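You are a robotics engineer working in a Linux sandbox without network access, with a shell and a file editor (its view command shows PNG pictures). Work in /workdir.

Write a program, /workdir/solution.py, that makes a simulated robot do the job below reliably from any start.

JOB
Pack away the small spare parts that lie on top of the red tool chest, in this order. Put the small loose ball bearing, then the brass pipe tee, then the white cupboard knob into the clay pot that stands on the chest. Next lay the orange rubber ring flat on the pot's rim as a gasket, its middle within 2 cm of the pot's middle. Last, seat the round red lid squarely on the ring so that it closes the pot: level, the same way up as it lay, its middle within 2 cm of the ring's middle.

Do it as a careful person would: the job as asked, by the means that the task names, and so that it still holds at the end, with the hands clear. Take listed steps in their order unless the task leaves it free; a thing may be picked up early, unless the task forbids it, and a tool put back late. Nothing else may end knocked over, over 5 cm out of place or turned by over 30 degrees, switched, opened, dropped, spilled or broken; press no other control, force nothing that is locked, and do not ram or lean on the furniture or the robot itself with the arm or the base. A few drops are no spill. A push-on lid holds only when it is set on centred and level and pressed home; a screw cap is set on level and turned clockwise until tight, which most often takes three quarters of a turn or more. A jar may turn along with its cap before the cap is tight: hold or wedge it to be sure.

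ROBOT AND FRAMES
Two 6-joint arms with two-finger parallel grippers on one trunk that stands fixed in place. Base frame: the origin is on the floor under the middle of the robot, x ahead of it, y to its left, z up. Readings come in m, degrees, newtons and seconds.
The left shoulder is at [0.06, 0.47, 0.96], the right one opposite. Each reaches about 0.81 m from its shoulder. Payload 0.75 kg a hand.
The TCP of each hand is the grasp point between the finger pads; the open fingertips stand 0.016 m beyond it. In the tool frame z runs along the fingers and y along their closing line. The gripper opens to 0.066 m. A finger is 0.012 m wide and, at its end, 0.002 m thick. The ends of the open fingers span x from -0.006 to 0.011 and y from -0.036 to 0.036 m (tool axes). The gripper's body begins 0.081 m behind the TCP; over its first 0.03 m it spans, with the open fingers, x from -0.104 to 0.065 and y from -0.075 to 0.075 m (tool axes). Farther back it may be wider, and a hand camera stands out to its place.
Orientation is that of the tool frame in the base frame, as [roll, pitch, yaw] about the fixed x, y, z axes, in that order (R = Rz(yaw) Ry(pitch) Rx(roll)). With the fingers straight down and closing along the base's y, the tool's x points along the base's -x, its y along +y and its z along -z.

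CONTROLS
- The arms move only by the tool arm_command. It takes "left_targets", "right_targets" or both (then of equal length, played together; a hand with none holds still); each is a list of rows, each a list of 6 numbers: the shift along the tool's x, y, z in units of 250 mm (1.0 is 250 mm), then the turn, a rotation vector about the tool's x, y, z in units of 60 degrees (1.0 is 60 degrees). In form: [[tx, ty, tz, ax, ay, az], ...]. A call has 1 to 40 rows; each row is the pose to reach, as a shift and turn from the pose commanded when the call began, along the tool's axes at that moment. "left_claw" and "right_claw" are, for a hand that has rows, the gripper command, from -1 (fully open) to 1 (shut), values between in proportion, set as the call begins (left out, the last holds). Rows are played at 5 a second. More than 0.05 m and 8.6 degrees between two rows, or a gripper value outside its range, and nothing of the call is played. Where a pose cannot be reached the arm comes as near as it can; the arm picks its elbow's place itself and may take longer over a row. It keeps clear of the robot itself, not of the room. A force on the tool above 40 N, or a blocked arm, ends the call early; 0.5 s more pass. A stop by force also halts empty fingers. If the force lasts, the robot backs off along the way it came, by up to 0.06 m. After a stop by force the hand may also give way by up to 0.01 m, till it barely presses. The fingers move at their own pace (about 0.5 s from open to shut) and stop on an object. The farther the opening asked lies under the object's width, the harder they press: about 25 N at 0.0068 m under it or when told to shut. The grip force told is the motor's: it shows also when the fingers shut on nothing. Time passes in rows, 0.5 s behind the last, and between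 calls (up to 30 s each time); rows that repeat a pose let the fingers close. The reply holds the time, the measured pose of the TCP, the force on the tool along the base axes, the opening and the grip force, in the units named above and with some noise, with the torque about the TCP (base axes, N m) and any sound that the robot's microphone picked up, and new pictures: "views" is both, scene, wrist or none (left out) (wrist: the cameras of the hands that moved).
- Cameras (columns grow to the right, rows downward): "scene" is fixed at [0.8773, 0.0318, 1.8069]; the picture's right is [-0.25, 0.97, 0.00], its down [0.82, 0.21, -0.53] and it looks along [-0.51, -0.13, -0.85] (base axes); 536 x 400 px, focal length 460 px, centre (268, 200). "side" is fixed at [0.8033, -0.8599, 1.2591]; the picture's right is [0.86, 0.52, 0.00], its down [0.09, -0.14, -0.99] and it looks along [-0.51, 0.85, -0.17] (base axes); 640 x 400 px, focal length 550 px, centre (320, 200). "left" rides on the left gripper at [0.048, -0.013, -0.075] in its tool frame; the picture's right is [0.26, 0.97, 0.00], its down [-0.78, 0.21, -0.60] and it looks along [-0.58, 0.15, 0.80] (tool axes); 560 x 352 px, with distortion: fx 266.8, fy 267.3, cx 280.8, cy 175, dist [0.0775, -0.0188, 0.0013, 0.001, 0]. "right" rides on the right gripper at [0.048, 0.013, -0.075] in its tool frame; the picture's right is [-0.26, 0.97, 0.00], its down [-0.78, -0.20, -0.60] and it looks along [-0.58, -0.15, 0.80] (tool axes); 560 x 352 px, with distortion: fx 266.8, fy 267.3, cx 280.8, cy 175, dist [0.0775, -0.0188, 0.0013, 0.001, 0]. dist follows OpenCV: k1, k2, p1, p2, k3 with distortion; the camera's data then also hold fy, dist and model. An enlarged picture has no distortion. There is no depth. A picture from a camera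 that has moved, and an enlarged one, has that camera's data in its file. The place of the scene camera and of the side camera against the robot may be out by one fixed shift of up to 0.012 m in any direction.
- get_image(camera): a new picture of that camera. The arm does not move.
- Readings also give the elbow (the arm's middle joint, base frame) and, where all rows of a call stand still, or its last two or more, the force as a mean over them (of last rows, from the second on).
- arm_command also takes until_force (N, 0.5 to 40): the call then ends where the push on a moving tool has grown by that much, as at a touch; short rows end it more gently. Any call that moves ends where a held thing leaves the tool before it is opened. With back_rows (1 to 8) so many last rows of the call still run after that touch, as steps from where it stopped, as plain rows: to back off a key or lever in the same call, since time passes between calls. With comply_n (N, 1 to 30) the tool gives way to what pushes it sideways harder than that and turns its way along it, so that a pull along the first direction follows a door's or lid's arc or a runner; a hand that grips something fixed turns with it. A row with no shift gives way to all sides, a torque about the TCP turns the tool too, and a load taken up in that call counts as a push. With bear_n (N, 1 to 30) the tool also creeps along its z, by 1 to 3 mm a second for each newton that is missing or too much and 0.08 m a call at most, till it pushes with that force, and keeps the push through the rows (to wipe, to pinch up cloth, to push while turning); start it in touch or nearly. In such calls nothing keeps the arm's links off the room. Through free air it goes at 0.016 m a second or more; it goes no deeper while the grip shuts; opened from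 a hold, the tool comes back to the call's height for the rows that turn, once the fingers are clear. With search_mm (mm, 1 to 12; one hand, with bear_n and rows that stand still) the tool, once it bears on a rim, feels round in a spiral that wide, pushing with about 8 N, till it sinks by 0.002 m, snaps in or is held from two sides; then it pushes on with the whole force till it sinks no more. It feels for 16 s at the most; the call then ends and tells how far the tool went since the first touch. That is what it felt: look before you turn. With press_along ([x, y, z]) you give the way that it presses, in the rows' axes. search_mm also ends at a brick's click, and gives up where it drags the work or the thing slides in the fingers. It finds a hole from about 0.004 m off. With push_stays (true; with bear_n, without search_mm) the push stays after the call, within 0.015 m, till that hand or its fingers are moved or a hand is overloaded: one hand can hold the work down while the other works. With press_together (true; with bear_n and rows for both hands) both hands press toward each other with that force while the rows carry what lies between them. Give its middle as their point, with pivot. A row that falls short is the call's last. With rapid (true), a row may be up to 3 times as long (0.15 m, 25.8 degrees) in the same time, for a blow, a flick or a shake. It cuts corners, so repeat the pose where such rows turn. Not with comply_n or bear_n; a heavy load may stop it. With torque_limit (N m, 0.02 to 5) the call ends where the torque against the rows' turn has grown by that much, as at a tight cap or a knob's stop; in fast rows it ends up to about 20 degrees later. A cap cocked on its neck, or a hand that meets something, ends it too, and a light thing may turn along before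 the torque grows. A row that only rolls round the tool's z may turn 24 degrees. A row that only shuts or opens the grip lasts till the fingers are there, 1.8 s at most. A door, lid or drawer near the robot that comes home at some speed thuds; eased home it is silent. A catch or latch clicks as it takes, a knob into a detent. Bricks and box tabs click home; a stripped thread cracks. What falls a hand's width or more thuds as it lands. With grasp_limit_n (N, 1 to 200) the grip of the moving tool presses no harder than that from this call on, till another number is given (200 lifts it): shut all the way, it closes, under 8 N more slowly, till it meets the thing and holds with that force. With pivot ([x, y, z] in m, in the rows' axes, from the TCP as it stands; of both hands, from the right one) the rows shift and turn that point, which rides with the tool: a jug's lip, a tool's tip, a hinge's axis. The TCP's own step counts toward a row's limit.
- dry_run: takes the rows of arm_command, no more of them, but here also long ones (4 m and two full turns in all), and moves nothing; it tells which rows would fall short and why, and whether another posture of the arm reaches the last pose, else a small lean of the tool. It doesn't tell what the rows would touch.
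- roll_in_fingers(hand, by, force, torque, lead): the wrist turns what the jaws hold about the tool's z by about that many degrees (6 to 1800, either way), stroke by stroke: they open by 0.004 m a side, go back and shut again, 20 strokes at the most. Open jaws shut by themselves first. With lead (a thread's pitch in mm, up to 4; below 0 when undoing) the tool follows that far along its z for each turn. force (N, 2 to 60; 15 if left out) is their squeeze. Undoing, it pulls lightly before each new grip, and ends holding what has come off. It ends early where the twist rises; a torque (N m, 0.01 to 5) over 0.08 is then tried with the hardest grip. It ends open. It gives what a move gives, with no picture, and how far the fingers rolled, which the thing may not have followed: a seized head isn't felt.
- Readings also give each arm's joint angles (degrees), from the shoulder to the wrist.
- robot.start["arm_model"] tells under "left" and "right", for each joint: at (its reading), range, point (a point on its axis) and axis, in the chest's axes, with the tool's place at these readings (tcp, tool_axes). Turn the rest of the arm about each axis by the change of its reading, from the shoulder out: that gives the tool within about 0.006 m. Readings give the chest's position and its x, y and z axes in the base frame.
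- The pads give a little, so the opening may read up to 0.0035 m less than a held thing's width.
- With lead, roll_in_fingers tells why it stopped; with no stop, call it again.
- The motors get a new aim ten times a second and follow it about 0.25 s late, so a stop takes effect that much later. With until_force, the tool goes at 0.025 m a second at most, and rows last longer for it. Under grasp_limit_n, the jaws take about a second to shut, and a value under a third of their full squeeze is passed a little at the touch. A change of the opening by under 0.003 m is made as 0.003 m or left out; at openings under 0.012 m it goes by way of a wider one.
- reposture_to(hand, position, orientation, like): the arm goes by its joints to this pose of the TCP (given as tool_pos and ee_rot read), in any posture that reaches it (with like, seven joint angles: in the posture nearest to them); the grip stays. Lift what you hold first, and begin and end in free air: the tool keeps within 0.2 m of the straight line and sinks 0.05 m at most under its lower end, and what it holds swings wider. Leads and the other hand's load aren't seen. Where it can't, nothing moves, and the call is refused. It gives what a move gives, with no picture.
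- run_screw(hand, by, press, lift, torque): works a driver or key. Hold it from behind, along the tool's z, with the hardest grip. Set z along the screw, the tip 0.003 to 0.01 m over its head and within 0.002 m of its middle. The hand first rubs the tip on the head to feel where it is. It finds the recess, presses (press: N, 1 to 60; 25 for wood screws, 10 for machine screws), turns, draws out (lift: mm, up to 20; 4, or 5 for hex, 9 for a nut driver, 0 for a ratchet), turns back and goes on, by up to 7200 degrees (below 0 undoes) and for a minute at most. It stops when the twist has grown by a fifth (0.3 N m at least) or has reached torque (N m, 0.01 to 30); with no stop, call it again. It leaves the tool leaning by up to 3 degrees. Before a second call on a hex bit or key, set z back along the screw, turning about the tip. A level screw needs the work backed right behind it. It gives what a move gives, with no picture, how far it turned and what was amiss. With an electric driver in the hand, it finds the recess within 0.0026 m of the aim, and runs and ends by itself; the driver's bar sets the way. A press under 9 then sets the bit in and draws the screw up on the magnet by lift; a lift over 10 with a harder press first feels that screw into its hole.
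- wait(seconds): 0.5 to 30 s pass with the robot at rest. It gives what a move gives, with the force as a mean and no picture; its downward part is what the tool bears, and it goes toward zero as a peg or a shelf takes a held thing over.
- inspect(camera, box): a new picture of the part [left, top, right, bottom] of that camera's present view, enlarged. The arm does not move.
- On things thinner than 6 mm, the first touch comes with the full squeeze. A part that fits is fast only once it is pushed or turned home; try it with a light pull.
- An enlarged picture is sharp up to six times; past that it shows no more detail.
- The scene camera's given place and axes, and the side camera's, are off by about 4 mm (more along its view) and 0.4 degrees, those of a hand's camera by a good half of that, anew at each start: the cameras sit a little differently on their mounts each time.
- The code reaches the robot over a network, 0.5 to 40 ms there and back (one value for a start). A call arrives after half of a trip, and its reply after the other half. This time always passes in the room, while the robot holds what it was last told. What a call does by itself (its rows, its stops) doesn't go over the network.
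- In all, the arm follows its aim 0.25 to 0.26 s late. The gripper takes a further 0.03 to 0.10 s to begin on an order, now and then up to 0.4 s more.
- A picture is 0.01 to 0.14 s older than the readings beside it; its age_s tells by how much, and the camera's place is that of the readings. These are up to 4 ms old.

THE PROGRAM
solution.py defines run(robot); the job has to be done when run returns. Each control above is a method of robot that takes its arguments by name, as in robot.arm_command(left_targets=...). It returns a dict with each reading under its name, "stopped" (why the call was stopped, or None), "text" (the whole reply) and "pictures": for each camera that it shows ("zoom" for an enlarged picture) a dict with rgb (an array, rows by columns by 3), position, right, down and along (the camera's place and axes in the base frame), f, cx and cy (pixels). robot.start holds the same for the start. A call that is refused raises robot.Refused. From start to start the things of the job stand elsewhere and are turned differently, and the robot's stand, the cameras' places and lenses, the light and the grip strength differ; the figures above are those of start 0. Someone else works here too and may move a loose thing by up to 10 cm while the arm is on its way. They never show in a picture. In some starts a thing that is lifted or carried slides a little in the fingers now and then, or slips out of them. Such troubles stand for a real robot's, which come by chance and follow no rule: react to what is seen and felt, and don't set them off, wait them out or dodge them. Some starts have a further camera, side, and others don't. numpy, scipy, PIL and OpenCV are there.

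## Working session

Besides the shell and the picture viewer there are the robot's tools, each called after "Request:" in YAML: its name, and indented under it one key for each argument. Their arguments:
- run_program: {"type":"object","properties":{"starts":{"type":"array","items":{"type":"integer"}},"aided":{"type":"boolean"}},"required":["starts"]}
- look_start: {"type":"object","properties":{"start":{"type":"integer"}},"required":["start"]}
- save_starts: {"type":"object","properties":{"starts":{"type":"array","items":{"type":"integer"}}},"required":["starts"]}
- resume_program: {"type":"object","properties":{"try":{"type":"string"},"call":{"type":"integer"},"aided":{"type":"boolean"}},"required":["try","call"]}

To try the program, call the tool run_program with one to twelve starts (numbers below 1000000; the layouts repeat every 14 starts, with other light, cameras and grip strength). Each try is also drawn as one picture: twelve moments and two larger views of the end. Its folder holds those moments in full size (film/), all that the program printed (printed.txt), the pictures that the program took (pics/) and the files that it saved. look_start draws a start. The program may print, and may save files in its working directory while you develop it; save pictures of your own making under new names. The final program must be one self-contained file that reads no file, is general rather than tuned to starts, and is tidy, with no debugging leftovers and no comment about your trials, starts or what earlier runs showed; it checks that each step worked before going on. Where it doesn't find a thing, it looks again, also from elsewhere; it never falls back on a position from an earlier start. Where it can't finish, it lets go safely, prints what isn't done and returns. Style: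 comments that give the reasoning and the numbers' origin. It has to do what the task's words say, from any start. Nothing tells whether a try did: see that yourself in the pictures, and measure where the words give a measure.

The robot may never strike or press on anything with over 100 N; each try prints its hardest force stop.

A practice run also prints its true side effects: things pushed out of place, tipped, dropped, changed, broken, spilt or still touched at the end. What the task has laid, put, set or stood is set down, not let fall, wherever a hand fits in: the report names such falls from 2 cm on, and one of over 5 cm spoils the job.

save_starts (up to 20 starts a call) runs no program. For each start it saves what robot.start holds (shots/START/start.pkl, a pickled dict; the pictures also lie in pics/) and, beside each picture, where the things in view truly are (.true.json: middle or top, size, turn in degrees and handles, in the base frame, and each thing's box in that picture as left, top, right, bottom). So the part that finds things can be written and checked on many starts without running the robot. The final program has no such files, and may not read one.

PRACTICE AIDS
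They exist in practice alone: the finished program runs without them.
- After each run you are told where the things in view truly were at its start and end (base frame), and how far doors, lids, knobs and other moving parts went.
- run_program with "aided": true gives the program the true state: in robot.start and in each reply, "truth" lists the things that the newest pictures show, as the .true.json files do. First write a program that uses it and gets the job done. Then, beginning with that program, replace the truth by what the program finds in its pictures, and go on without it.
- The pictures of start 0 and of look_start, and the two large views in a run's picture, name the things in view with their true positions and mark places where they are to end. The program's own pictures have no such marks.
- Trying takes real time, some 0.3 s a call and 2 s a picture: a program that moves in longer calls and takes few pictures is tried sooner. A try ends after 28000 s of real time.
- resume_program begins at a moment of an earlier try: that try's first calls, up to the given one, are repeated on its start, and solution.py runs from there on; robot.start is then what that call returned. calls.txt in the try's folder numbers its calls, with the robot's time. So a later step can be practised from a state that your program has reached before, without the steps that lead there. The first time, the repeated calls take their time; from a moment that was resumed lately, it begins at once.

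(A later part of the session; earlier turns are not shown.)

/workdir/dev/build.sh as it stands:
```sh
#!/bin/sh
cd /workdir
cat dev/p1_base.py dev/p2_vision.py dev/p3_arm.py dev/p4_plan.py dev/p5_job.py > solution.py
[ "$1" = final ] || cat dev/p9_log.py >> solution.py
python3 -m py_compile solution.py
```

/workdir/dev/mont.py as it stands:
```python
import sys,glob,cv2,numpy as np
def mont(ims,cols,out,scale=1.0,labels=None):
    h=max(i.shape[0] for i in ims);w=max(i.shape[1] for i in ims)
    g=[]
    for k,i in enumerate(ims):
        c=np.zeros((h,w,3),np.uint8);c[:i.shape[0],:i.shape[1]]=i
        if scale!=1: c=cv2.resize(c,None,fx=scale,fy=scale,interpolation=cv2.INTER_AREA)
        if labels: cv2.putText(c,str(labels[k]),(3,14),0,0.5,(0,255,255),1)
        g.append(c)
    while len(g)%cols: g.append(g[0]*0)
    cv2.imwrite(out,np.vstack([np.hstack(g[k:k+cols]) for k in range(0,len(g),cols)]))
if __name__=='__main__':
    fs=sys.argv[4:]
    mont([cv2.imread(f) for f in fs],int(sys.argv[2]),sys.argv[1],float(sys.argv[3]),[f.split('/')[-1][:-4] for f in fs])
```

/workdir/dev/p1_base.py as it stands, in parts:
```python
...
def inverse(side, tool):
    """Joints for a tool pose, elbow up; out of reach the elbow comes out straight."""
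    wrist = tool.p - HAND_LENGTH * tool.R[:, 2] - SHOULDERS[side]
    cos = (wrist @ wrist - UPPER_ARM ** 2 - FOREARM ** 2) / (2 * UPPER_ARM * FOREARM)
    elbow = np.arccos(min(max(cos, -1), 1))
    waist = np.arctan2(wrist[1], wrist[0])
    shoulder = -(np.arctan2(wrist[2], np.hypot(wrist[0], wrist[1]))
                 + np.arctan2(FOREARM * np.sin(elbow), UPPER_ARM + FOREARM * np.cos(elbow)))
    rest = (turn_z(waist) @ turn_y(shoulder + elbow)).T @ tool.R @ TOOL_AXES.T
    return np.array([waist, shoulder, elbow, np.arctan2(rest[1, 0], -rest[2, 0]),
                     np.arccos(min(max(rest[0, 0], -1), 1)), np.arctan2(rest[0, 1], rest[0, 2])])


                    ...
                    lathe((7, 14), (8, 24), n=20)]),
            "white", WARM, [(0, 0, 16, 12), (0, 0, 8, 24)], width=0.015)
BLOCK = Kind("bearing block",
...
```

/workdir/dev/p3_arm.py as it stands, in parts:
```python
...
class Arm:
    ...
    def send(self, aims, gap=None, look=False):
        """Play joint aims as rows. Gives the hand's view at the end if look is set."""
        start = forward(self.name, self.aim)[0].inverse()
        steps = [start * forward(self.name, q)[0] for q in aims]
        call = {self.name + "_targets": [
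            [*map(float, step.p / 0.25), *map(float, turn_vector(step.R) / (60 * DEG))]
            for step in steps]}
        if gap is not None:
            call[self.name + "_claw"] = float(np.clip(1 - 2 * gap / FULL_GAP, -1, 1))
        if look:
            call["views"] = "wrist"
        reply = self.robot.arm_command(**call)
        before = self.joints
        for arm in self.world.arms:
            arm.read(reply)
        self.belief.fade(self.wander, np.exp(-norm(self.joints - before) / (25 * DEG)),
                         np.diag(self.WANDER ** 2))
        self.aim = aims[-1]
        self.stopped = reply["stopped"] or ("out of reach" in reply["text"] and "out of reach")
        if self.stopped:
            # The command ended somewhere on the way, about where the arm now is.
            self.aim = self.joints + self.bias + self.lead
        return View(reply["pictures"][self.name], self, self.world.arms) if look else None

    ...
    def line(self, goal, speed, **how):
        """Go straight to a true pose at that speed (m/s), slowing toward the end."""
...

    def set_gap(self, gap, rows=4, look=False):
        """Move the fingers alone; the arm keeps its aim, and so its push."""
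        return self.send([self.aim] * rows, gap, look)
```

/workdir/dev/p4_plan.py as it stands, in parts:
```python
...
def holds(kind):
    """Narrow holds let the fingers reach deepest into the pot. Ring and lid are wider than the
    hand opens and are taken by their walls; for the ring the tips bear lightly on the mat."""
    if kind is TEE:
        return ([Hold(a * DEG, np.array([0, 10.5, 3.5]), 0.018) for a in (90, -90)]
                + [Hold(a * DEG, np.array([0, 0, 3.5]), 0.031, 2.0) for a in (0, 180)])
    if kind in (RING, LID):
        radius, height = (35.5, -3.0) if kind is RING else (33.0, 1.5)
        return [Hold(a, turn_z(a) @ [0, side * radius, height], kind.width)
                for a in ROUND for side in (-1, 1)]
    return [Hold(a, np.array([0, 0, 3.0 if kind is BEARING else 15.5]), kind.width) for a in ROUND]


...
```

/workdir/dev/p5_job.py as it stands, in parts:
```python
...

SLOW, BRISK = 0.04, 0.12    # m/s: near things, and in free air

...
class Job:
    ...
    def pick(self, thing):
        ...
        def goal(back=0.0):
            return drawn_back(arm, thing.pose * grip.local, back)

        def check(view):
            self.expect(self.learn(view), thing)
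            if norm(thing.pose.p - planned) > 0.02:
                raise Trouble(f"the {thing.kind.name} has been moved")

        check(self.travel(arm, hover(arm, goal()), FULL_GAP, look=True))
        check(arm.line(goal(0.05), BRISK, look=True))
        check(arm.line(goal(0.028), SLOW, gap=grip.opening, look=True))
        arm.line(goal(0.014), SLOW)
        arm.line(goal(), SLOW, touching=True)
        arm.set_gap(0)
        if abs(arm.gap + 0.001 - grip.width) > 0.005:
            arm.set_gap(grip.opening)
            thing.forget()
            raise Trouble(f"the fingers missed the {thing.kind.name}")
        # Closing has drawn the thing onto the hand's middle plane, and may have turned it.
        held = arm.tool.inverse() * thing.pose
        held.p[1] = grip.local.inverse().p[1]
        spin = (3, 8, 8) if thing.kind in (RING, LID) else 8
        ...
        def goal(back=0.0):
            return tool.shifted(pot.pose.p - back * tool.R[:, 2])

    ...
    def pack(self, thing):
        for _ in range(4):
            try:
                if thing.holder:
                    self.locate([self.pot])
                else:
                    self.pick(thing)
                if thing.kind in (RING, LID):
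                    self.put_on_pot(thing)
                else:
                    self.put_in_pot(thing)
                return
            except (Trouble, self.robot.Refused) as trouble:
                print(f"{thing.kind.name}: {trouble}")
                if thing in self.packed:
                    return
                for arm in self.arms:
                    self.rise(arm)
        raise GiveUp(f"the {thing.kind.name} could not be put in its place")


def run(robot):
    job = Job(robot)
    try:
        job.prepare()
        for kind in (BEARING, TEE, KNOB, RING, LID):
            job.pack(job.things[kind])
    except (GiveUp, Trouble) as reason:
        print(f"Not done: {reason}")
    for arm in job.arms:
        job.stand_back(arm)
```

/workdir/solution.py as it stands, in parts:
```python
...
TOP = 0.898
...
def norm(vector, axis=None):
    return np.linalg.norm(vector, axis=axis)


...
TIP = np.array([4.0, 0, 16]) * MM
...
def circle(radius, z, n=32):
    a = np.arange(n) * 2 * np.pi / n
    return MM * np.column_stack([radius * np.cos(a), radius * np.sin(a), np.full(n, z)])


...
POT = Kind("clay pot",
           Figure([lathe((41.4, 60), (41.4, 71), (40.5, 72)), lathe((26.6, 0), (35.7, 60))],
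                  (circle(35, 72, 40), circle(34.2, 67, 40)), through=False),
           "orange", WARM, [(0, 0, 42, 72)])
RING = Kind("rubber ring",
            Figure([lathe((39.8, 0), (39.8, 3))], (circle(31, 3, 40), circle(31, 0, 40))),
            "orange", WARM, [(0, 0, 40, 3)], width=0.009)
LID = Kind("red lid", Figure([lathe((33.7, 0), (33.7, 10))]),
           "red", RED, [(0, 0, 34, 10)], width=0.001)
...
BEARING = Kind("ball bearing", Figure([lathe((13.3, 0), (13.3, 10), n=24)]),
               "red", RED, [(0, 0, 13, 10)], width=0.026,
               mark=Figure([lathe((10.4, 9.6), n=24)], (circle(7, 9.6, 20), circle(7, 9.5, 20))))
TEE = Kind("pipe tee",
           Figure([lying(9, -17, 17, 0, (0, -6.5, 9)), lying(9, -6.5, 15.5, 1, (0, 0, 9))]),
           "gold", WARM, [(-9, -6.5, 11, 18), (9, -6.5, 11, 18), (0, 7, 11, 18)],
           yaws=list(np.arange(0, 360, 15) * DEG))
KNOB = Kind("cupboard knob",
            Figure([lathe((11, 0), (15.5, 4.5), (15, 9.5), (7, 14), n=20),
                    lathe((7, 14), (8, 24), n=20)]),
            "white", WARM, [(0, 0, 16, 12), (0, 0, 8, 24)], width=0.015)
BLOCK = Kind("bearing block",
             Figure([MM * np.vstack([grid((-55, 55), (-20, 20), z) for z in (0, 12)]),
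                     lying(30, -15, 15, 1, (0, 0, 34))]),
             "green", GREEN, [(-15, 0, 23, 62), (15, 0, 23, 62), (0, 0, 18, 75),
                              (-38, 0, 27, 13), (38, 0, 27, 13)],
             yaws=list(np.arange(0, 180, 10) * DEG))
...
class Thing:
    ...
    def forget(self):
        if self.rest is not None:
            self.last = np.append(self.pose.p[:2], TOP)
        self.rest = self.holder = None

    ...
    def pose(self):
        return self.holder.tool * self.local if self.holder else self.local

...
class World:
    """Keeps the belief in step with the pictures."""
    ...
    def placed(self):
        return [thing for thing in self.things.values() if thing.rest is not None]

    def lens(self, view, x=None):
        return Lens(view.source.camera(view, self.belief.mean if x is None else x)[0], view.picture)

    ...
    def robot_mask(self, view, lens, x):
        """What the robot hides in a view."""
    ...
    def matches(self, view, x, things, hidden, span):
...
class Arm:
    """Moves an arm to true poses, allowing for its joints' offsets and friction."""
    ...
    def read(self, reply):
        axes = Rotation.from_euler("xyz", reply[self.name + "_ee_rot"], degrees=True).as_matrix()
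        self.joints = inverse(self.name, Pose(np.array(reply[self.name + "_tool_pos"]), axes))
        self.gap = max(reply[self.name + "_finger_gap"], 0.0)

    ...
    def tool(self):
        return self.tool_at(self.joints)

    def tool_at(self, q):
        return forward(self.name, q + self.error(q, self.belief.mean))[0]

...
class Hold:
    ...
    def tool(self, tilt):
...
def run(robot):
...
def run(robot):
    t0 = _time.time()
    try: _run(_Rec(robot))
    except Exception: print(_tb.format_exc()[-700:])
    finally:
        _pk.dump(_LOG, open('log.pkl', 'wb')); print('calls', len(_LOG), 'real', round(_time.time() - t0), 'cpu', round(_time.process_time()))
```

```bash
cd /workdir; cat > dev/replay.py <<'E'
"""replay.py RUN [first last] [-q] [-cur]: replays a try offline; overlays of the calls first..last go to /tmp/a.png"""
import sys,pickle,glob,traceback
sys.path.insert(0,'dev')
from mont import mont
args=[a for a in sys.argv[1:] if not a.startswith('-')]; flags=[a for a in sys.argv[1:] if a.startswith('-')]
D=glob.glob(f'runs/{args[0]}')[0]; lo,hi=(int(args[1]),int(args[2])) if len(args)>2 else (0,9999)
src=open('solution.py' if '-cur' in flags else D+'/solution.py').read().split('# ---- development only')[0]
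exec(compile(src,'sol','exec'))
NAMES={'clay pot':POT,'bearing block':BLOCK,'rubber jar ring':RING,'spare jar lid':LID,'cupboard knob':KNOB,'pipe tee':TEE,'ball bearing':BEARING}
SHORT={POT:'pot',BLOCK:'blk',RING:'ring',LID:'lid',KNOB:'knob',TEE:'tee',BEARING:'brg'}
L=pickle.load(open(D+'/log.pkl','rb'))
def dec(r):
    r=dict(r); r['pictures']={n:dict(p,rgb=cv2.imdecode(p['rgb'],1)) for n,p in r['pictures'].items()}; return r
class End(BaseException): pass
class RB:
    class Refused(Exception): pass
    def __init__(s): s.start=dec(L[0][2]); s.i=0; s.r=s.start
    def __getattr__(s,name):
        def call(**k):
            s.i+=1
            if s.i>=len(L) or s.i>hi: raise End
            n,k0,r=L[s.i]
            if n!=name: print('DIVERGED',s.i,n,name); raise End
            if isinstance(r,str): raise s.Refused(r)
            s.r=dec(r); return s.r
        return call
rb=RB(); ims=[]; labs=[]
def say(*a):
    if lo<=rb.i<=hi and '-q' not in flags: print(*a)
def overlay(w,v):
    im=v.picture['rgb'][...,::-1].copy(); x=w.belief.mean; lens=w.lens(v); hid=w.robot_mask(v,lens,x)
    if '-raw' in flags: return im
    cv2.drawContours(im,cv2.findContours(hid,0,1)[0],-1,(255,0,0),1)
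    for m in w.matches(v,x,w.placed()+w.edges,hid,3):
        for u,d,f,s in zip(m.pixels,m.offsets,m.found,m.sigma): cv2.circle(im,tuple(np.int32(u*16)),10,(0,255,0) if f and abs(d)<.8*s else (255,0,255),-1,cv2.LINE_AA,4)
    return im
f1=lambda v:'('+' '.join(f'{x:.1f}' for x in v)+')'
def rel(w):
    T={NAMES[t['name']]:t for t in rb.r.get('truth',[]) if t['name'] in NAMES}; out=[]
    for k,t in w.things.items():
        if t.rest is not None and (t.holder or t.pose.p[2]>TOP+.03):
            out.append(f"{SHORT[k]}@{f1((t.pose.p-w.things[POT].pose.p)*1e3) if w.things[POT].rest is not None else ''}t{np.degrees(np.arccos(min(1,t.pose.R[2,2]))):.0f}")
            if k in T and POT in T: out[-1]+=' true'+f1((np.array(T[k]['centre'])-[*T[POT]['centre'][:2],TOP])*1e3)+f"t{T[k]['tilt']}"
    return ' '.join(out)
_track=World.track
def track(w,v,*a,**k):
    res=_track(w,v,*a,**k); seen,missing=res
    if lo<=rb.i<=hi:
        x=w.belief.mean; ms=w.matches(v,x,w.placed(),w.robot_mask(v,w.lens(v),x),3)
        say(f'  {rb.i} view',v.source.name,' '.join(f"{SHORT.get(m.thing.kind,'?')}{'+' if m.thing in seen else '-' if m.thing in missing else '?'}{m.quality:.2f}" for m in ms),rel(w))
        if labs and labs[-1]==rb.i: ims.pop(); labs.pop()
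        ims.append(overlay(w,v)); labs.append(rb.i)
    return res
World.track=track
_send=Arm.send
def send(a,aims,gap=None,look=False,*aa,**k):
    v=_send(a,aims,gap,look,*aa,**k); t=a.tool; tip=t(TIP)
    near=min(a.world.placed(),key=lambda h:norm(h.pose.p[:2]-tip[:2])+9*(h.holder is not None),default=None)
    say(rb.i,a.name,len(aims),'rows tip',f1((tip-[0,0,TOP])*1e3),f"tilt {np.degrees(np.arccos(-t.R[2,2])):.0f} gap {a.gap*1e3:.1f}",'F',rb.r[a.name+'_wrist_force'],f"{SHORT.get(near.kind)}{f1((tip-near.pose.p)[:2]*1e3)}" if near else '',(a.stopped or '')[:70])
    return v
Arm.send=send
_follow=Arm.follow
def follow(a,path,*aa,**k):
    v=_follow(a,path,*aa,**k); say('     miss',f1((a.tool(TIP)-a.tool_at(path[-1])(TIP))*1e3)); return v
Arm.follow=follow
try: run(rb)
except End: pass
if ims:
    sc=1.0 if len(ims)<=9 else .7
    mont(ims[:20],3 if len(ims)<=9 else 4,'/tmp/a.png',sc,labs)
E
python3 dev/replay.py '006*' | cut -c1-200
```

```text
1 left 26 rows tip (244.5 616.1 182.2) tilt 16 gap 66.1 F [12.3, 8.8, 7.8]  
     miss (0.6 1.2 -5.4)
2 right 12 rows tip (244.4 -615.0 185.2) tilt 16 gap 66.1 F [-0.2, 0.8, 2.9]  
     miss (0.5 -0.1 -2.4)
  4 view scene  
  4 view scene ring+1.00 
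  4 view scene ring+1.00 pot+1.00 
  4 view scene ring+1.00 pot+1.00 blk+0.91 
  4 view scene ring+1.00 pot+1.00 blk+0.91 lid+0.87 
  4 view scene ring+1.00 pot+1.00 blk+0.91 lid+0.87 knob+1.00 
  4 view scene ring+1.00 pot+1.00 tee+0.52 blk+0.91 lid+0.87 knob+1.00 
  4 view scene ring+1.00 pot+1.00 tee?0.52 blk+0.91 lid+0.87 knob+1.00 brg?0.19 
  5 view scene ring+1.00 pot+0.92 tee+0.93 lid?0.00 
  6 view scene ring+1.00 pot+0.96 tee+0.85 
  7 view scene pot+0.91 tee+0.91 blk+1.00 lid+1.00 
  7 view scene pot+0.91 tee+0.93 brg+1.00 blk+1.00 lid+1.00 
  8 view scene ring+1.00 pot+1.00 tee+0.52 brg+0.81 blk+0.85 lid+0.87 knob+1.00 
9 left 35 rows tip (371.2 -19.1 122.1) tilt 16 gap 66.1 F [-0.2, 2.0, 2.8] brg(-19.3 24.8) 
     miss (-2.7 -4.1 2.1)
  9 view left brg+1.00 tee+0.80 pot?0.71 blk+0.72 
10 left 6 rows tip (381.6 -31.7 50.7) tilt 16 gap 66.1 F [-8.3, 12.5, -0.8] brg(-9.4 13.1) 
     miss (-2.5 1.2 -1.3)
  10 view left brg+1.00 tee+0.75 blk+0.71 
11 left 6 rows tip (387.8 -37.9 32.2) tilt 16 gap 42.2 F [-12.2, 18.4, -0.6] brg(-3.2 7.1) 
     miss (0.7 0.5 1.4)
  11 view left brg+1.00 tee+0.77 blk+0.76 
12 left 5 rows tip (389.3 -42.6 16.2) tilt 16 gap 42.2 F [3.8, -7.0, 6.7] brg(-1.7 2.8) 
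     miss (0.2 -0.6 -1.1)
13 left 4 rows tip (390.5 -45.8 5.6) tilt 16 gap 42.2 F [-9.6, 14.7, 0.0] brg(-0.5 -0.5) 
     miss (-0.5 -0.5 1.7)
14 left 4 rows tip (391.1 -46.8 5.8) tilt 16 gap 26.6 F [-5.5, 9.6, 0.9] brg(0.1 -1.5) 
15 left 4 rows tip (390.0 -46.4 16.9) tilt 16 gap 26.6 F [4.3, -5.6, -4.2] tee(-67.2 -38.9) 
     miss (-1.1 0.4 -0.9)
16 left 8 rows tip (376.3 -20.3 115.9) tilt 16 gap 26.6 F [-1.0, 0.4, -9.8] knob(59.5 -34.3) 
     miss (0.5 0.2 -4.1)
  16 view left brg+1.00 tee+0.89 pot?0.60 blk+0.75 brg@(-112.4 -110.6 110.5)t1 true(-112.0 -111.0 115.0)t1
17 left 9 rows tip (477.8 99.8 123.8) tilt 8 gap 26.6 F [-12.5, 10.8, -6.0] pot(-11.0 8.6) 
     miss (0.1 -1.2 3.9)
  17 view left brg+1.00 pot+0.94 tee+0.70 ring+0.92 blk?0.88 brg@(-10.8 8.7 116.0)t8 true(-11.0 9.0 123.0)t8
18 left 4 rows tip (487.2 93.0 91.8) tilt 9 gap 26.6 F [4.0, -4.5, 7.5] pot(-1.3 2.2) 
     miss (0.6 0.5 1.9)
  18 view left brg+1.00 pot+0.96 tee+0.59 ring+0.92 brg@(-1.3 3.3 85.1)t7 true(-2.0 4.0 93.0)t8
19 left 6 rows tip (487.6 89.7 65.8) tilt 8 gap 26.6 F [6.9, -5.3, 7.2] pot(-0.9 -0.9) 
     miss (-1.4 -0.6 -1.9)
  19 view left brg+1.00 pot+0.98 tee+0.59 ring+0.94 brg@(-1.0 0.1 59.8)t8 true(-2.0 0.0 67.0)t9
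20 left 6 rows tip (492.1 89.3 43.5) tilt 8 gap 26.6 F [6.3, -7.3, 6.6] pot(3.8 -1.4) 
     miss (1.0 1.1 -2.1)
21 left 4 rows tip (492.3 89.2 43.2) tilt 8 gap 30.8 F [12.5, -10.6, 5.6] pot(4.0 -1.5) 
22 left 6 rows tip (487.8 90.0 66.6) tilt 8 gap 30.8 F [-8.7, 7.0, -9.9] pot(-0.6 -0.7) 
     miss (-1.0 -0.3 -1.1)
23 left 5 rows tip (477.5 101.2 121.9) tilt 8 gap 30.8 F [27.4, -25.3, 11.2] pot(-10.9 10.5) 
     miss (0.2 0.6 1.8)
  23 view left pot+0.93 tee+0.67 ring+0.93 blk?1.00 
  24 view scene ring+1.00 pot+1.00 tee+0.67 blk+0.88 knob+0.75 
25 left 15 rows tip (387.4 -5.3 121.8) tilt 28 gap 65.7 F [4.0, -6.7, 7.8] tee(-68.6 4.6) 
     miss (0.3 -1.0 1.1)
  25 view left tee+0.76 pot+0.58 
26 left 7 rows tip (433.7 -11.4 50.2) tilt 28 gap 65.7 F [-9.7, 16.5, -1.3] tee(-22.6 -2.7) 
     miss (0.8 -0.0 0.3)
  26 view left tee+0.81 pot+0.55 
27 left 6 rows tip (442.2 -9.8 30.4) tilt 28 gap 46.7 F [0.4, -1.2, 5.5] tee(-14.0 -1.2) 
     miss (-0.9 0.3 0.0)
  27 view left tee+0.83 pot?0.46 
28 left 5 rows tip (451.5 -10.8 20.7) tilt 28 gap 46.7 F [-7.0, 9.3, 1.9] tee(-4.9 -2.1) 
     miss (1.6 -1.3 2.8)
29 left 5 rows tip (455.7 -8.4 3.5) tilt 27 gap 46.7 F [2.6, -5.5, 6.9] tee(-0.7 0.3) 
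     miss (-0.7 0.3 -2.1)
30 left 4 rows tip (455.2 -9.1 3.1) tilt 28 gap 30.0 F [-14.6, 24.1, 0.2] tee(-1.3 -0.4) 
31 left 4 rows tip (454.2 -7.1 11.7) tilt 27 gap 30.0 F [-18.4, 30.7, -5.8] pot(-34.1 -96.6) 
     miss (-1.0 2.1 -3.3)
32 left 9 rows tip (389.2 -2.5 114.5) tilt 27 gap 30.0 F [-0.2, 0.7, -9.8] knob(72.4 -15.6) 
     miss (-0.4 -0.4 -5.3)
  32 view left tee?0.18 pot+0.63 tee@(-97.5 -93.1 110.6)t1 true(-99.0 -93.0 117.0)t3
33 left 14 rows tip (399.1 14.8 125.1) tilt 24 gap 30.0 F [-6.6, 9.6, -1.8] knob(82.4 1.5) stopped in row 5 (left hand): the force on the tool passed its limit a
pipe tee: the left arm was stopped: stopped in row 5 (left hand): the force on the tool passed its limit at 40 N (the readings are from after the stop); the commanded pose is now the measured one
  34 view scene tee?0.50 ring+1.00 pot+1.00 blk+0.88 lid+0.87 tee@(-88.2 -75.8 121.3)t5 true(-90.0 -76.0 128.0)t8
35 left 13 rows tip (477.3 97.2 114.5) tilt 8 gap 30.0 F [-12.5, 12.5, -7.7] pot(-11.3 6.3) 
     miss (-0.1 -3.3 -5.6)
  35 view left tee+0.63 pot+0.95 ring+0.91 blk?0.25 tee@(-14.1 8.5 108.4)t25 true(-11.0 6.0 117.0)t22
36 left 4 rows tip (487.6 91.6 75.4) tilt 7 gap 30.0 F [-26.7, 21.4, -10.9] pot(-0.9 0.8) 
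     miss (1.0 -1.1 -15.9)
  36 view left tee+0.86 pot+0.96 ring+0.91 tee@(-3.4 3.4 70.0)t25 true(-1.0 1.0 79.0)t23
37 left 3 rows tip (488.7 90.3 65.8) tilt 8 gap 30.0 F [28.8, -25.2, 6.7] pot(0.3 -0.6) 
     miss (0.0 -0.5 -4.6)
  37 view left tee+0.98 pot+0.90 ring+0.92 tee@(-2.2 2.3 60.4)t24 true(1.0 0.0 69.0)t23
38 left 5 rows tip (491.3 88.9 51.0) tilt 8 gap 30.0 F [19.4, -17.8, 3.6] pot(3.0 -2.0) 
     miss (0.6 0.1 1.4)
39 left 4 rows tip (491.3 89.7 51.6) tilt 8 gap 35.0 F [-4.9, 3.3, -8.2] pot(3.1 -1.2) 
40 left 5 rows tip (487.6 91.2 71.3) tilt 8 gap 35.0 F [-1.9, 1.9, -9.5] pot(-0.7 0.3) 
     miss (-0.9 0.4 0.9)
41 left 5 rows tip (476.1 101.3 119.7) tilt 8 gap 35.0 F [-1.4, 1.8, -9.8] pot(-12.1 10.4) 
     miss (-1.1 0.5 -0.3)
  41 view left pot+0.96 ring+0.91 blk?0.69 
  42 view scene ring+1.00 pot+1.00 blk+0.88 knob+0.75 
43 left 10 rows tip (316.8 13.7 119.5) tilt 1 gap 65.7 F [17.6, -30.9, 10.5] knob(0.0 0.2) 
     miss (-0.1 -0.0 -0.8)
  43 view left knob+1.00 lid+1.00 pot?0.23 blk+0.81 
44 left 5 rows tip (318.9 12.0 66.0) tilt 0 gap 65.7 F [16.7, -28.3, 7.0] knob(3.1 -2.1) 
     miss (3.1 -2.2 0.3)
  44 view left knob+0.96 lid+0.95 pot?0.21 blk+0.85 
45 left 6 rows tip (315.8 13.5 43.2) tilt 0 gap 30.8 F [14.3, -27.0, 4.7] knob(-0.1 -0.8) 
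     miss (0.1 -0.8 -0.4)
  45 view left knob+1.00 lid+1.00 pot?0.00 blk+0.75 
46 left 5 rows tip (317.2 14.2 34.0) tilt 0 gap 30.8 F [1.2, -4.6, 7.4] knob(1.2 -0.2) 
     miss (1.3 -0.2 4.4)
47 left 5 rows tip (316.7 13.9 16.1) tilt 0 gap 30.8 F [2.9, -4.1, 6.5] knob(0.8 -0.5) 
     miss (0.9 -0.5 0.5)
48 left 4 rows tip (316.8 13.9 16.4) tilt 0 gap 22.4 F [4.1, -5.4, 11.4] knob(0.9 -0.5) 
49 left 4 rows tip (317.1 13.2 23.4) tilt 1 gap 31.2 F [2.0, -1.8, 0.7] knob(1.1 -1.2) 
cupboard knob: the fingers missed the cupboard knob
50 left 4 rows tip (316.3 14.3 35.6) tilt 1 gap 31.2 F [-2.0, 4.6, -9.3] lid(-16.1 -78.1) 
     miss (-0.7 1.1 0.2)
51 left 7 rows tip (315.1 15.2 119.6) tilt 1 gap 31.2 F [-16.0, 28.5, -13.0] lid(-17.2 -77.2) 
     miss (-0.5 -0.0 -0.5)
  52 view scene ring+1.00 pot+1.00 blk+0.88 lid+0.87 
  52 view scene ring+1.00 pot+1.00 blk+0.88 lid+0.87 knob+1.00 
53 left 4 rows tip (315.7 13.0 120.2) tilt 0 gap 66.1 F [-15.2, 28.1, -13.6] knob(0.1 -0.3) 
     miss (0.1 -0.3 0.2)
  53 view left knob+0.72 lid+1.00 pot?0.28 blk+0.78 
54 left 5 rows tip (316.2 12.3 62.2) tilt 0 gap 66.1 F [16.1, -28.7, 6.4] knob(1.0 -1.1) 
     miss (1.0 -1.2 -3.3)
  54 view left knob+1.00 lid+1.00 pot?0.17 blk+0.74 
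55 left 5 rows tip (314.3 12.4 43.1) tilt 0 gap 31.2 F [16.1, -27.6, 5.1] knob(-0.7 -1.2) 
     miss (-0.7 -1.2 -0.5)
  55 view left knob+0.98 lid+0.96 pot?0.00 blk+0.76 
56 left 5 rows tip (315.5 14.1 29.6) tilt 0 gap 31.2 F [13.8, -26.7, 3.8] knob(0.6 0.4) 
     miss (0.7 0.3 -0.0)
57 left 5 rows tip (315.7 13.6 19.1) tilt 1 gap 31.2 F [2.6, -4.1, 8.0] knob(0.7 -0.1) 
     miss (0.8 -0.2 3.5)
58 left 4 rows tip (316.1 13.6 19.9) tilt 1 gap 18.2 F [-0.4, 2.5, 9.0] knob(1.2 -0.2) 
59 left 4 rows tip (314.4 15.4 29.7) tilt 1 gap 0.0 F [4.9, -6.0, 3.2] lid(-17.9 -76.9) stopped in row 3 (left hand): the held thing left the tool; the comman
cupboard knob: the left arm was stopped: stopped in row 3 (left hand): the held thing left the tool; the commanded pose is now the measured one
60 left 4 rows tip (313.9 16.3 37.2) tilt 1 gap 0.0 F [-7.3, 13.9, -7.3] lid(-18.4 -76.0) 
     miss (-0.4 0.9 -4.5)
61 left 7 rows tip (313.8 16.5 109.0) tilt 1 gap 0.0 F [-16.9, 27.6, -12.5] lid(-18.5 -75.8) 
     miss (-0.6 0.1 -11.2)
  62 view scene ring+1.00 pot+1.00 blk+0.88 lid-0.09 knob@(-175.8 -73.3 88.8)t2 true(-172.0 -76.0 12.0)t0
  62 view scene ring+1.00 pot+1.00 lid+1.00 blk+0.88 knob@(-175.8 -73.3 88.8)t2 true(-172.0 -76.0 12.0)t0
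63 left 4 rows tip (313.4 17.1 119.6) tilt 2 gap 0.0 F [-16.9, 29.4, -13.8] lid(-83.8 -146.4) 
     miss (-0.4 0.5 -1.4)
64 left 3 rows tip (313.4 17.1 119.7) tilt 2 gap 0.0 F [-15.0, 25.6, -12.5] lid(-83.8 -146.4) 
     miss (-0.0 0.0 -0.3)
65 left 10 rows tip (470.6 102.3 120.1) tilt 8 gap 0.0 F [25.3, -22.7, 10.5] pot(-18.2 11.3) 
     miss (-2.6 -2.5 0.0)
  65 view left knob-0.05 pot+0.97 ring+0.92 blk+1.00 knob@(-16.2 9.6 99.3)t8 true(-172.0 -76.0 12.0)t0
cupboard knob: the cupboard knob has slipped out
  66 view scene ring+1.00 pot+1.00 blk+0.88 
  66 view scene ring+1.00 pot+1.00 blk+0.88 knob+0.75 
67 left 9 rows tip (318.4 14.7 121.1) tilt 1 gap 66.1 F [-15.7, 29.3, -13.5] knob(1.7 0.7) 
     miss (1.6 0.5 0.7)
  67 view left knob+0.92 lid?1.00 pot?0.44 blk+0.79 
68 left 5 rows tip (319.0 13.1 61.2) tilt 0 gap 66.1 F [17.3, -26.6, 5.5] knob(2.6 -1.1) 
     miss (2.6 -1.3 -4.4)
  68 view left knob+0.98 pot?0.25 blk+0.81 
69 left 5 rows tip (316.7 13.2 43.5) tilt 0 gap 31.2 F [16.7, -27.2, 4.4] knob(0.4 -1.2) 
     miss (0.5 -1.2 -0.2)
  69 view left knob+1.00 pot?0.00 blk+0.72 
70 left 5 rows tip (315.8 13.8 29.9) tilt 0 gap 31.2 F [14.5, -26.3, 4.6] knob(-0.4 -0.7) 
     miss (-0.4 -0.7 0.2)
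71 left 5 rows tip (318.2 15.0 14.6) tilt 0 gap 31.2 F [10.4, -18.2, 4.4] knob(2.0 0.5) 
     miss (2.0 0.5 -1.0)
72 left 4 rows tip (318.8 14.7 22.7) tilt 1 gap 0.0 F [2.5, -5.2, 2.6] knob(2.5 0.2) 
73 left 4 rows tip (318.8 14.7 22.6) tilt 1 gap 31.2 F [1.3, -2.4, 0.5] knob(2.5 0.2) 
cupboard knob: the fingers missed the cupboard knob
74 left 4 rows tip (319.3 16.6 34.1) tilt 1 gap 31.2 F [0.2, -1.9, -8.5] lid(-77.9 -146.9) 
     miss (0.5 1.9 -0.6)
75 left 7 rows tip (317.7 19.7 123.9) tilt 1 gap 31.2 F [-15.5, 26.7, -12.9] lid(-79.4 -143.8) 
     miss (-0.5 1.3 3.7)
Not done: the cupboard knob could not be put in its place
76 left 32 rows tip (233.0 593.1 201.8) tilt 10 gap 31.2 F [9.3, 5.0, 4.5] lid(-164.2 429.6) 
     miss (-10.8 -21.7 14.2)
```

View /workdir/runs/006_start0/film.png

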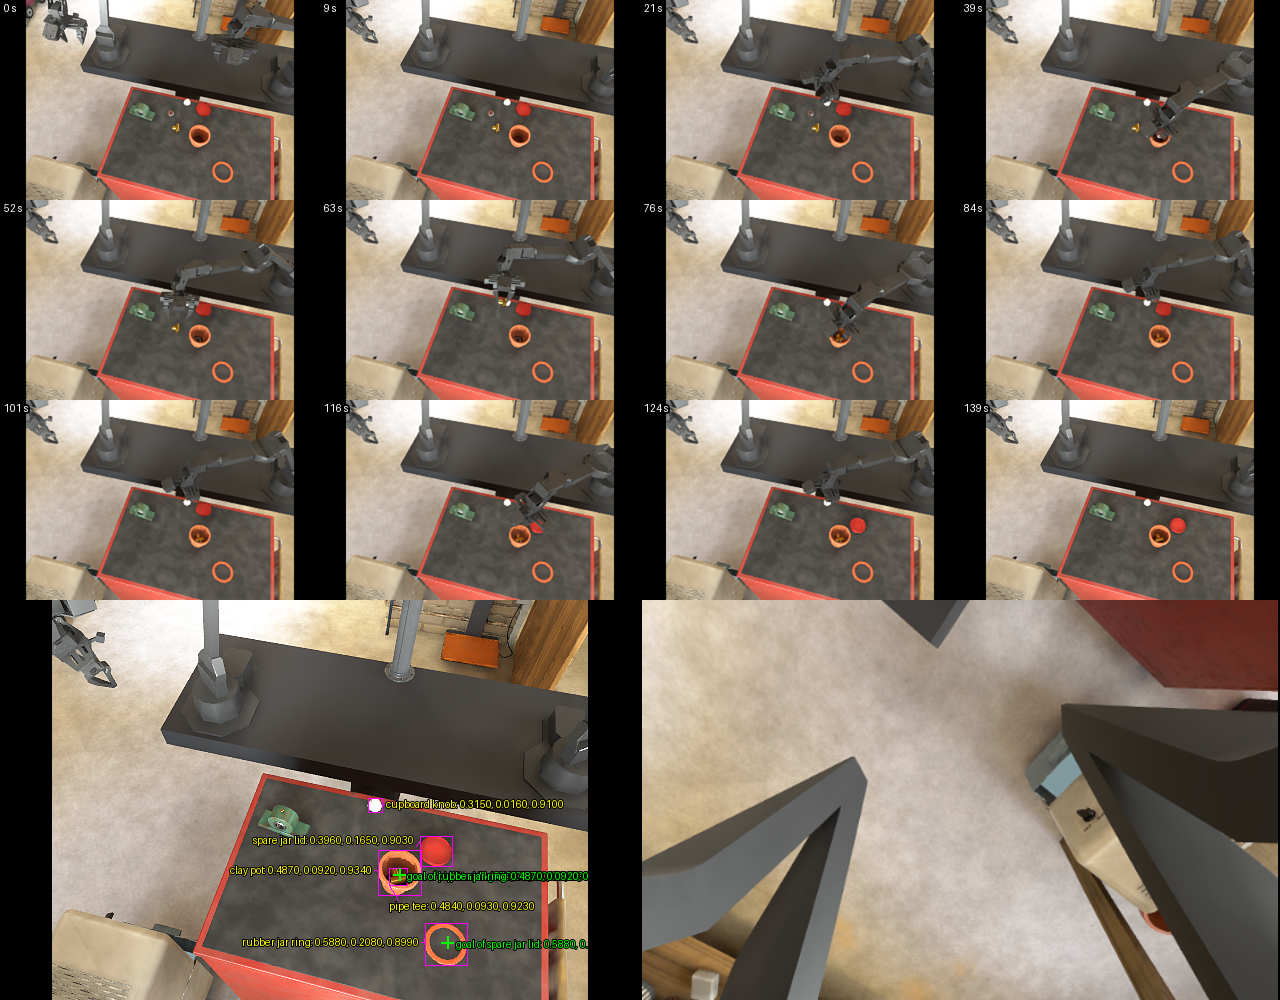

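```bash
cd /workdir; python3 - <<'E'
import pickle,glob
for f in glob.glob('runs/00[234]*/log.pkl'):
    for e in pickle.load(open(f,'rb')):
        t=e[1].get('text','')
        if 'out of reach' in t: print(f,t[:400].split('time_s')[0]); break
def sub(p,*pairs):
    s=open(p).read()
    for a,b in zip(pairs[::2],pairs[1::2]):
        assert s.count(a)==1,(p,a,s.count(a)); s=s.replace(a,b)
    open(p,'w').write(s)
open('dev/sub.py','w').write('''def sub(p,*pairs):
    p='/workdir/dev/'+p; s=open(p).read()
    for a,b in zip(pairs[::2],pairs[1::2]):
        assert s.count(a)==1,(p,a,s.count(a)); s=s.replace(a,b)
    open(p,'w').write(s)
''')
sub('dev/p1_base.py','(0, 0, 8, 24)], width=0.015)','(0, 0, 8, 24)], width=0.031)')
sub('dev/p3_arm.py','''            # The command ended somewhere on the way, about where the arm now is.
            self.aim = self.joints + self.bias + self.lead
''','''            # After a stop the commanded pose is the measured one.
            self.aim = self.joints
''','''    def set_gap(''','''    def arrive(self, goal, speed, tolerance=0.002, **how):
        """Go straight to a pose, and make up for it where friction has held the hand back."""
        for _ in range(3):
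            view = self.line(goal, speed, **how)
            if norm(self.tool(TIP) - goal(TIP)) < tolerance:
                break
        return view

    def set_gap(''')
sub('dev/p4_plan.py','np.array([0, 0, 3.0 if kind is BEARING else 15.5])','np.array([0, 0, 2.0])')
sub('dev/p5_job.py','''        arm.line(goal(0.014), SLOW)
        arm.line(goal(), SLOW, touching=True)
''','''        arm.arrive(goal(0.012), SLOW)
        arm.line(goal(), SLOW, touching=True)
''','''                print(f"{thing.kind.name}: {trouble}")
''','''                print(f"{thing.kind.name}: {trouble}")
                if "left the tool" in str(trouble):
                    thing.forget()
''','for kind in (BEARING, TEE, KNOB, RING, LID):\n            job','for kind in ORDER:\n            job',
'SLOW, BRISK =','ORDER = (BEARING, TEE, KNOB, RING, LID)\nSLOW, BRISK =')
E
dev/build.sh; echo "ORDER=(KNOB,RING,LID)" >> solution.py; sed -i 's/^try: run(rb)/exec("\\n".join(l for l in open(D+"\/solution.py") if l.startswith("ORDER=")))\ntry: run(rb)/' dev/replay.py
```

```text
runs/003_start10/log.pkl 
runs/003_start0/log.pkl 
runs/003_start3/log.pkl 
```

Request:
run_program:
  starts: [0,7]
  aided: true

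```text
start 0: the program ran to its end; ended at 136 s after 80 calls; force stops 0; side effects: none; picture: runs/007_start0/film.png
truly, at the start (base frame, m): ball bearing middle [0.389, -0.045, 0.903], turned 64.0 degrees; clay pot middle [0.487, 0.092, 0.934], turned -60.0 degrees; pipe tee middle [0.454, -0.007, 0.907], turned -172.0 degrees; cupboard knob middle [0.314, 0.015, 0.91], turned 145.0 degrees; rubber jar ring middle [0.588, 0.208, 0.899], turned 11.0 degrees; spare jar lid middle [0.331, 0.094, 0.903], turned 25.0 degrees; tool chest spanners drawer middle [0.453, 0.07, 0.817], slid to 0.0 (shut 0.0, open 0.304); bearing block middle [0.417, -0.17, 0.935], turned -98.0 degrees
truly, at the end (base frame, m): ball bearing middle [0.389, -0.045, 0.903], turned 64.0 degrees; clay pot middle [0.487, 0.092, 0.934], turned -60.0 degrees; pipe tee middle [0.454, -0.007, 0.907], turned -172.0 degrees; cupboard knob middle [0.482, 0.098, 0.921], turned -159.0 degrees; rubber jar ring middle [0.488, 0.092, 0.971], turned -21.0 degrees; spare jar lid middle [0.487, 0.094, 0.978], turned -37.0 degrees
truly, parts that move: tool chest spanners drawer slides from 0 (shut) to 304 (open) mm: 0 at the start, 0 to 0 on the way, 0 at the end; tool chest sockets drawer slides from 0 (shut) to 304 (open) mm: 0 at the start, 0 to 0 on the way, 0 at the end; tool chest drivers drawer slides from 0 (shut) to 304 (open) mm: 0 at the start, 0 to 0 on the way, 0 at the end; tool chest pliers drawer slides from 0 (shut) to 304 (open) mm: 0 at the start, 0 to 0 on the way, 0 at the end; tool chest clamps drawer slides from 0 (shut) to 304 (open) mm: 0 at the start, 0 to 0 on the way, 0 at the end
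red lid: the red lid is not seen where it was
red lid: a pose is out of the left arm's reach
red lid: a pose is out of the left arm's reach
calls 81 real 264 cpu 20

start 7: the program ran to its end; ended at 83 s after 36 calls; force stops 0; side effects: rubber jar ring is still touched; rubber jar ring doesn't lie flat; picture: runs/007_start7/film.png
truly, at the start (base frame, m): ball bearing middle [0.474, -0.167, 0.903], turned -81.0 degrees; clay pot middle [0.521, -0.052, 0.934], turned -122.0 degrees; pipe tee middle [0.551, -0.169, 0.907], turned 6.0 degrees; cupboard knob middle [0.436, -0.07, 0.91], turned -106.0 degrees; rubber jar ring middle [0.664, 0.21, 0.899], turned -131.0 degrees; spare jar lid middle [0.415, 0.169, 0.903], turned 97.0 degrees; bearing block middle [0.54, -0.27, 0.935], turned -98.0 degrees; tool chest spanners drawer middle [0.503, -0.03, 0.817], slid to 0.0 (shut 0.0, open 0.304)
truly, at the end (base frame, m): ball bearing middle [0.474, -0.167, 0.903], turned -81.0 degrees; clay pot middle [0.521, -0.052, 0.934], turned -122.0 degrees; pipe tee middle [0.551, -0.169, 0.907], turned 6.0 degrees; cupboard knob middle [0.521, -0.056, 0.916], turned -113.0 degrees; rubber jar ring middle [0.403, 0.193, 1.025], turned -146.0 degrees; spare jar lid middle [0.415, 0.169, 0.903], turned 97.0 degrees; tool chest spanners drawer middle [0.503, -0.03, 0.817], slid to 0.0 (shut 0.0, open 0.304); wash leather middle [0.562, 0.37, 0.723], its own corners [[0.681, 0.381, 0.642], [0.455, 0.385, 0.639], [0.448, 0.359, 0.636], [0.673, 0.358, 0.632]], 9% lying open; tool chest sockets drawer middle [0.5, -0.03, 0.747], slid to 0.0 (shut 0.0, open 0.304); tool chest drivers drawer middle [0.5, -0.03, 0.673], slid to 0.0 (shut 0.0, open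 0.304)
truly, parts that move: tool chest spanners drawer slides from 0 (shut) to 304 (open) mm: 0 at the start, 0 to 0 on the way, 0 at the end; tool chest sockets drawer slides from 0 (shut) to 304 (open) mm: 0 at the start, 0 to 0 on the way, 0 at the end; tool chest drivers drawer slides from 0 (shut) to 304 (open) mm: 0 at the start, 0 to 0 on the way, 0 at the end; tool chest pliers drawer slides from 0 (shut) to 304 (open) mm: 0 at the start, 0 to 0 on the way, 0 at the end
rubber ring: the left arm cannot reach the pot's rim
rubber ring: the left arm cannot reach the pot's rim
rubber ring: the left arm cannot reach the pot's rim
rubber ring: the left arm cannot reach the pot's rim
Not done: the rubber ring could not be put in its place
calls 37 real 146 cpu 13
```

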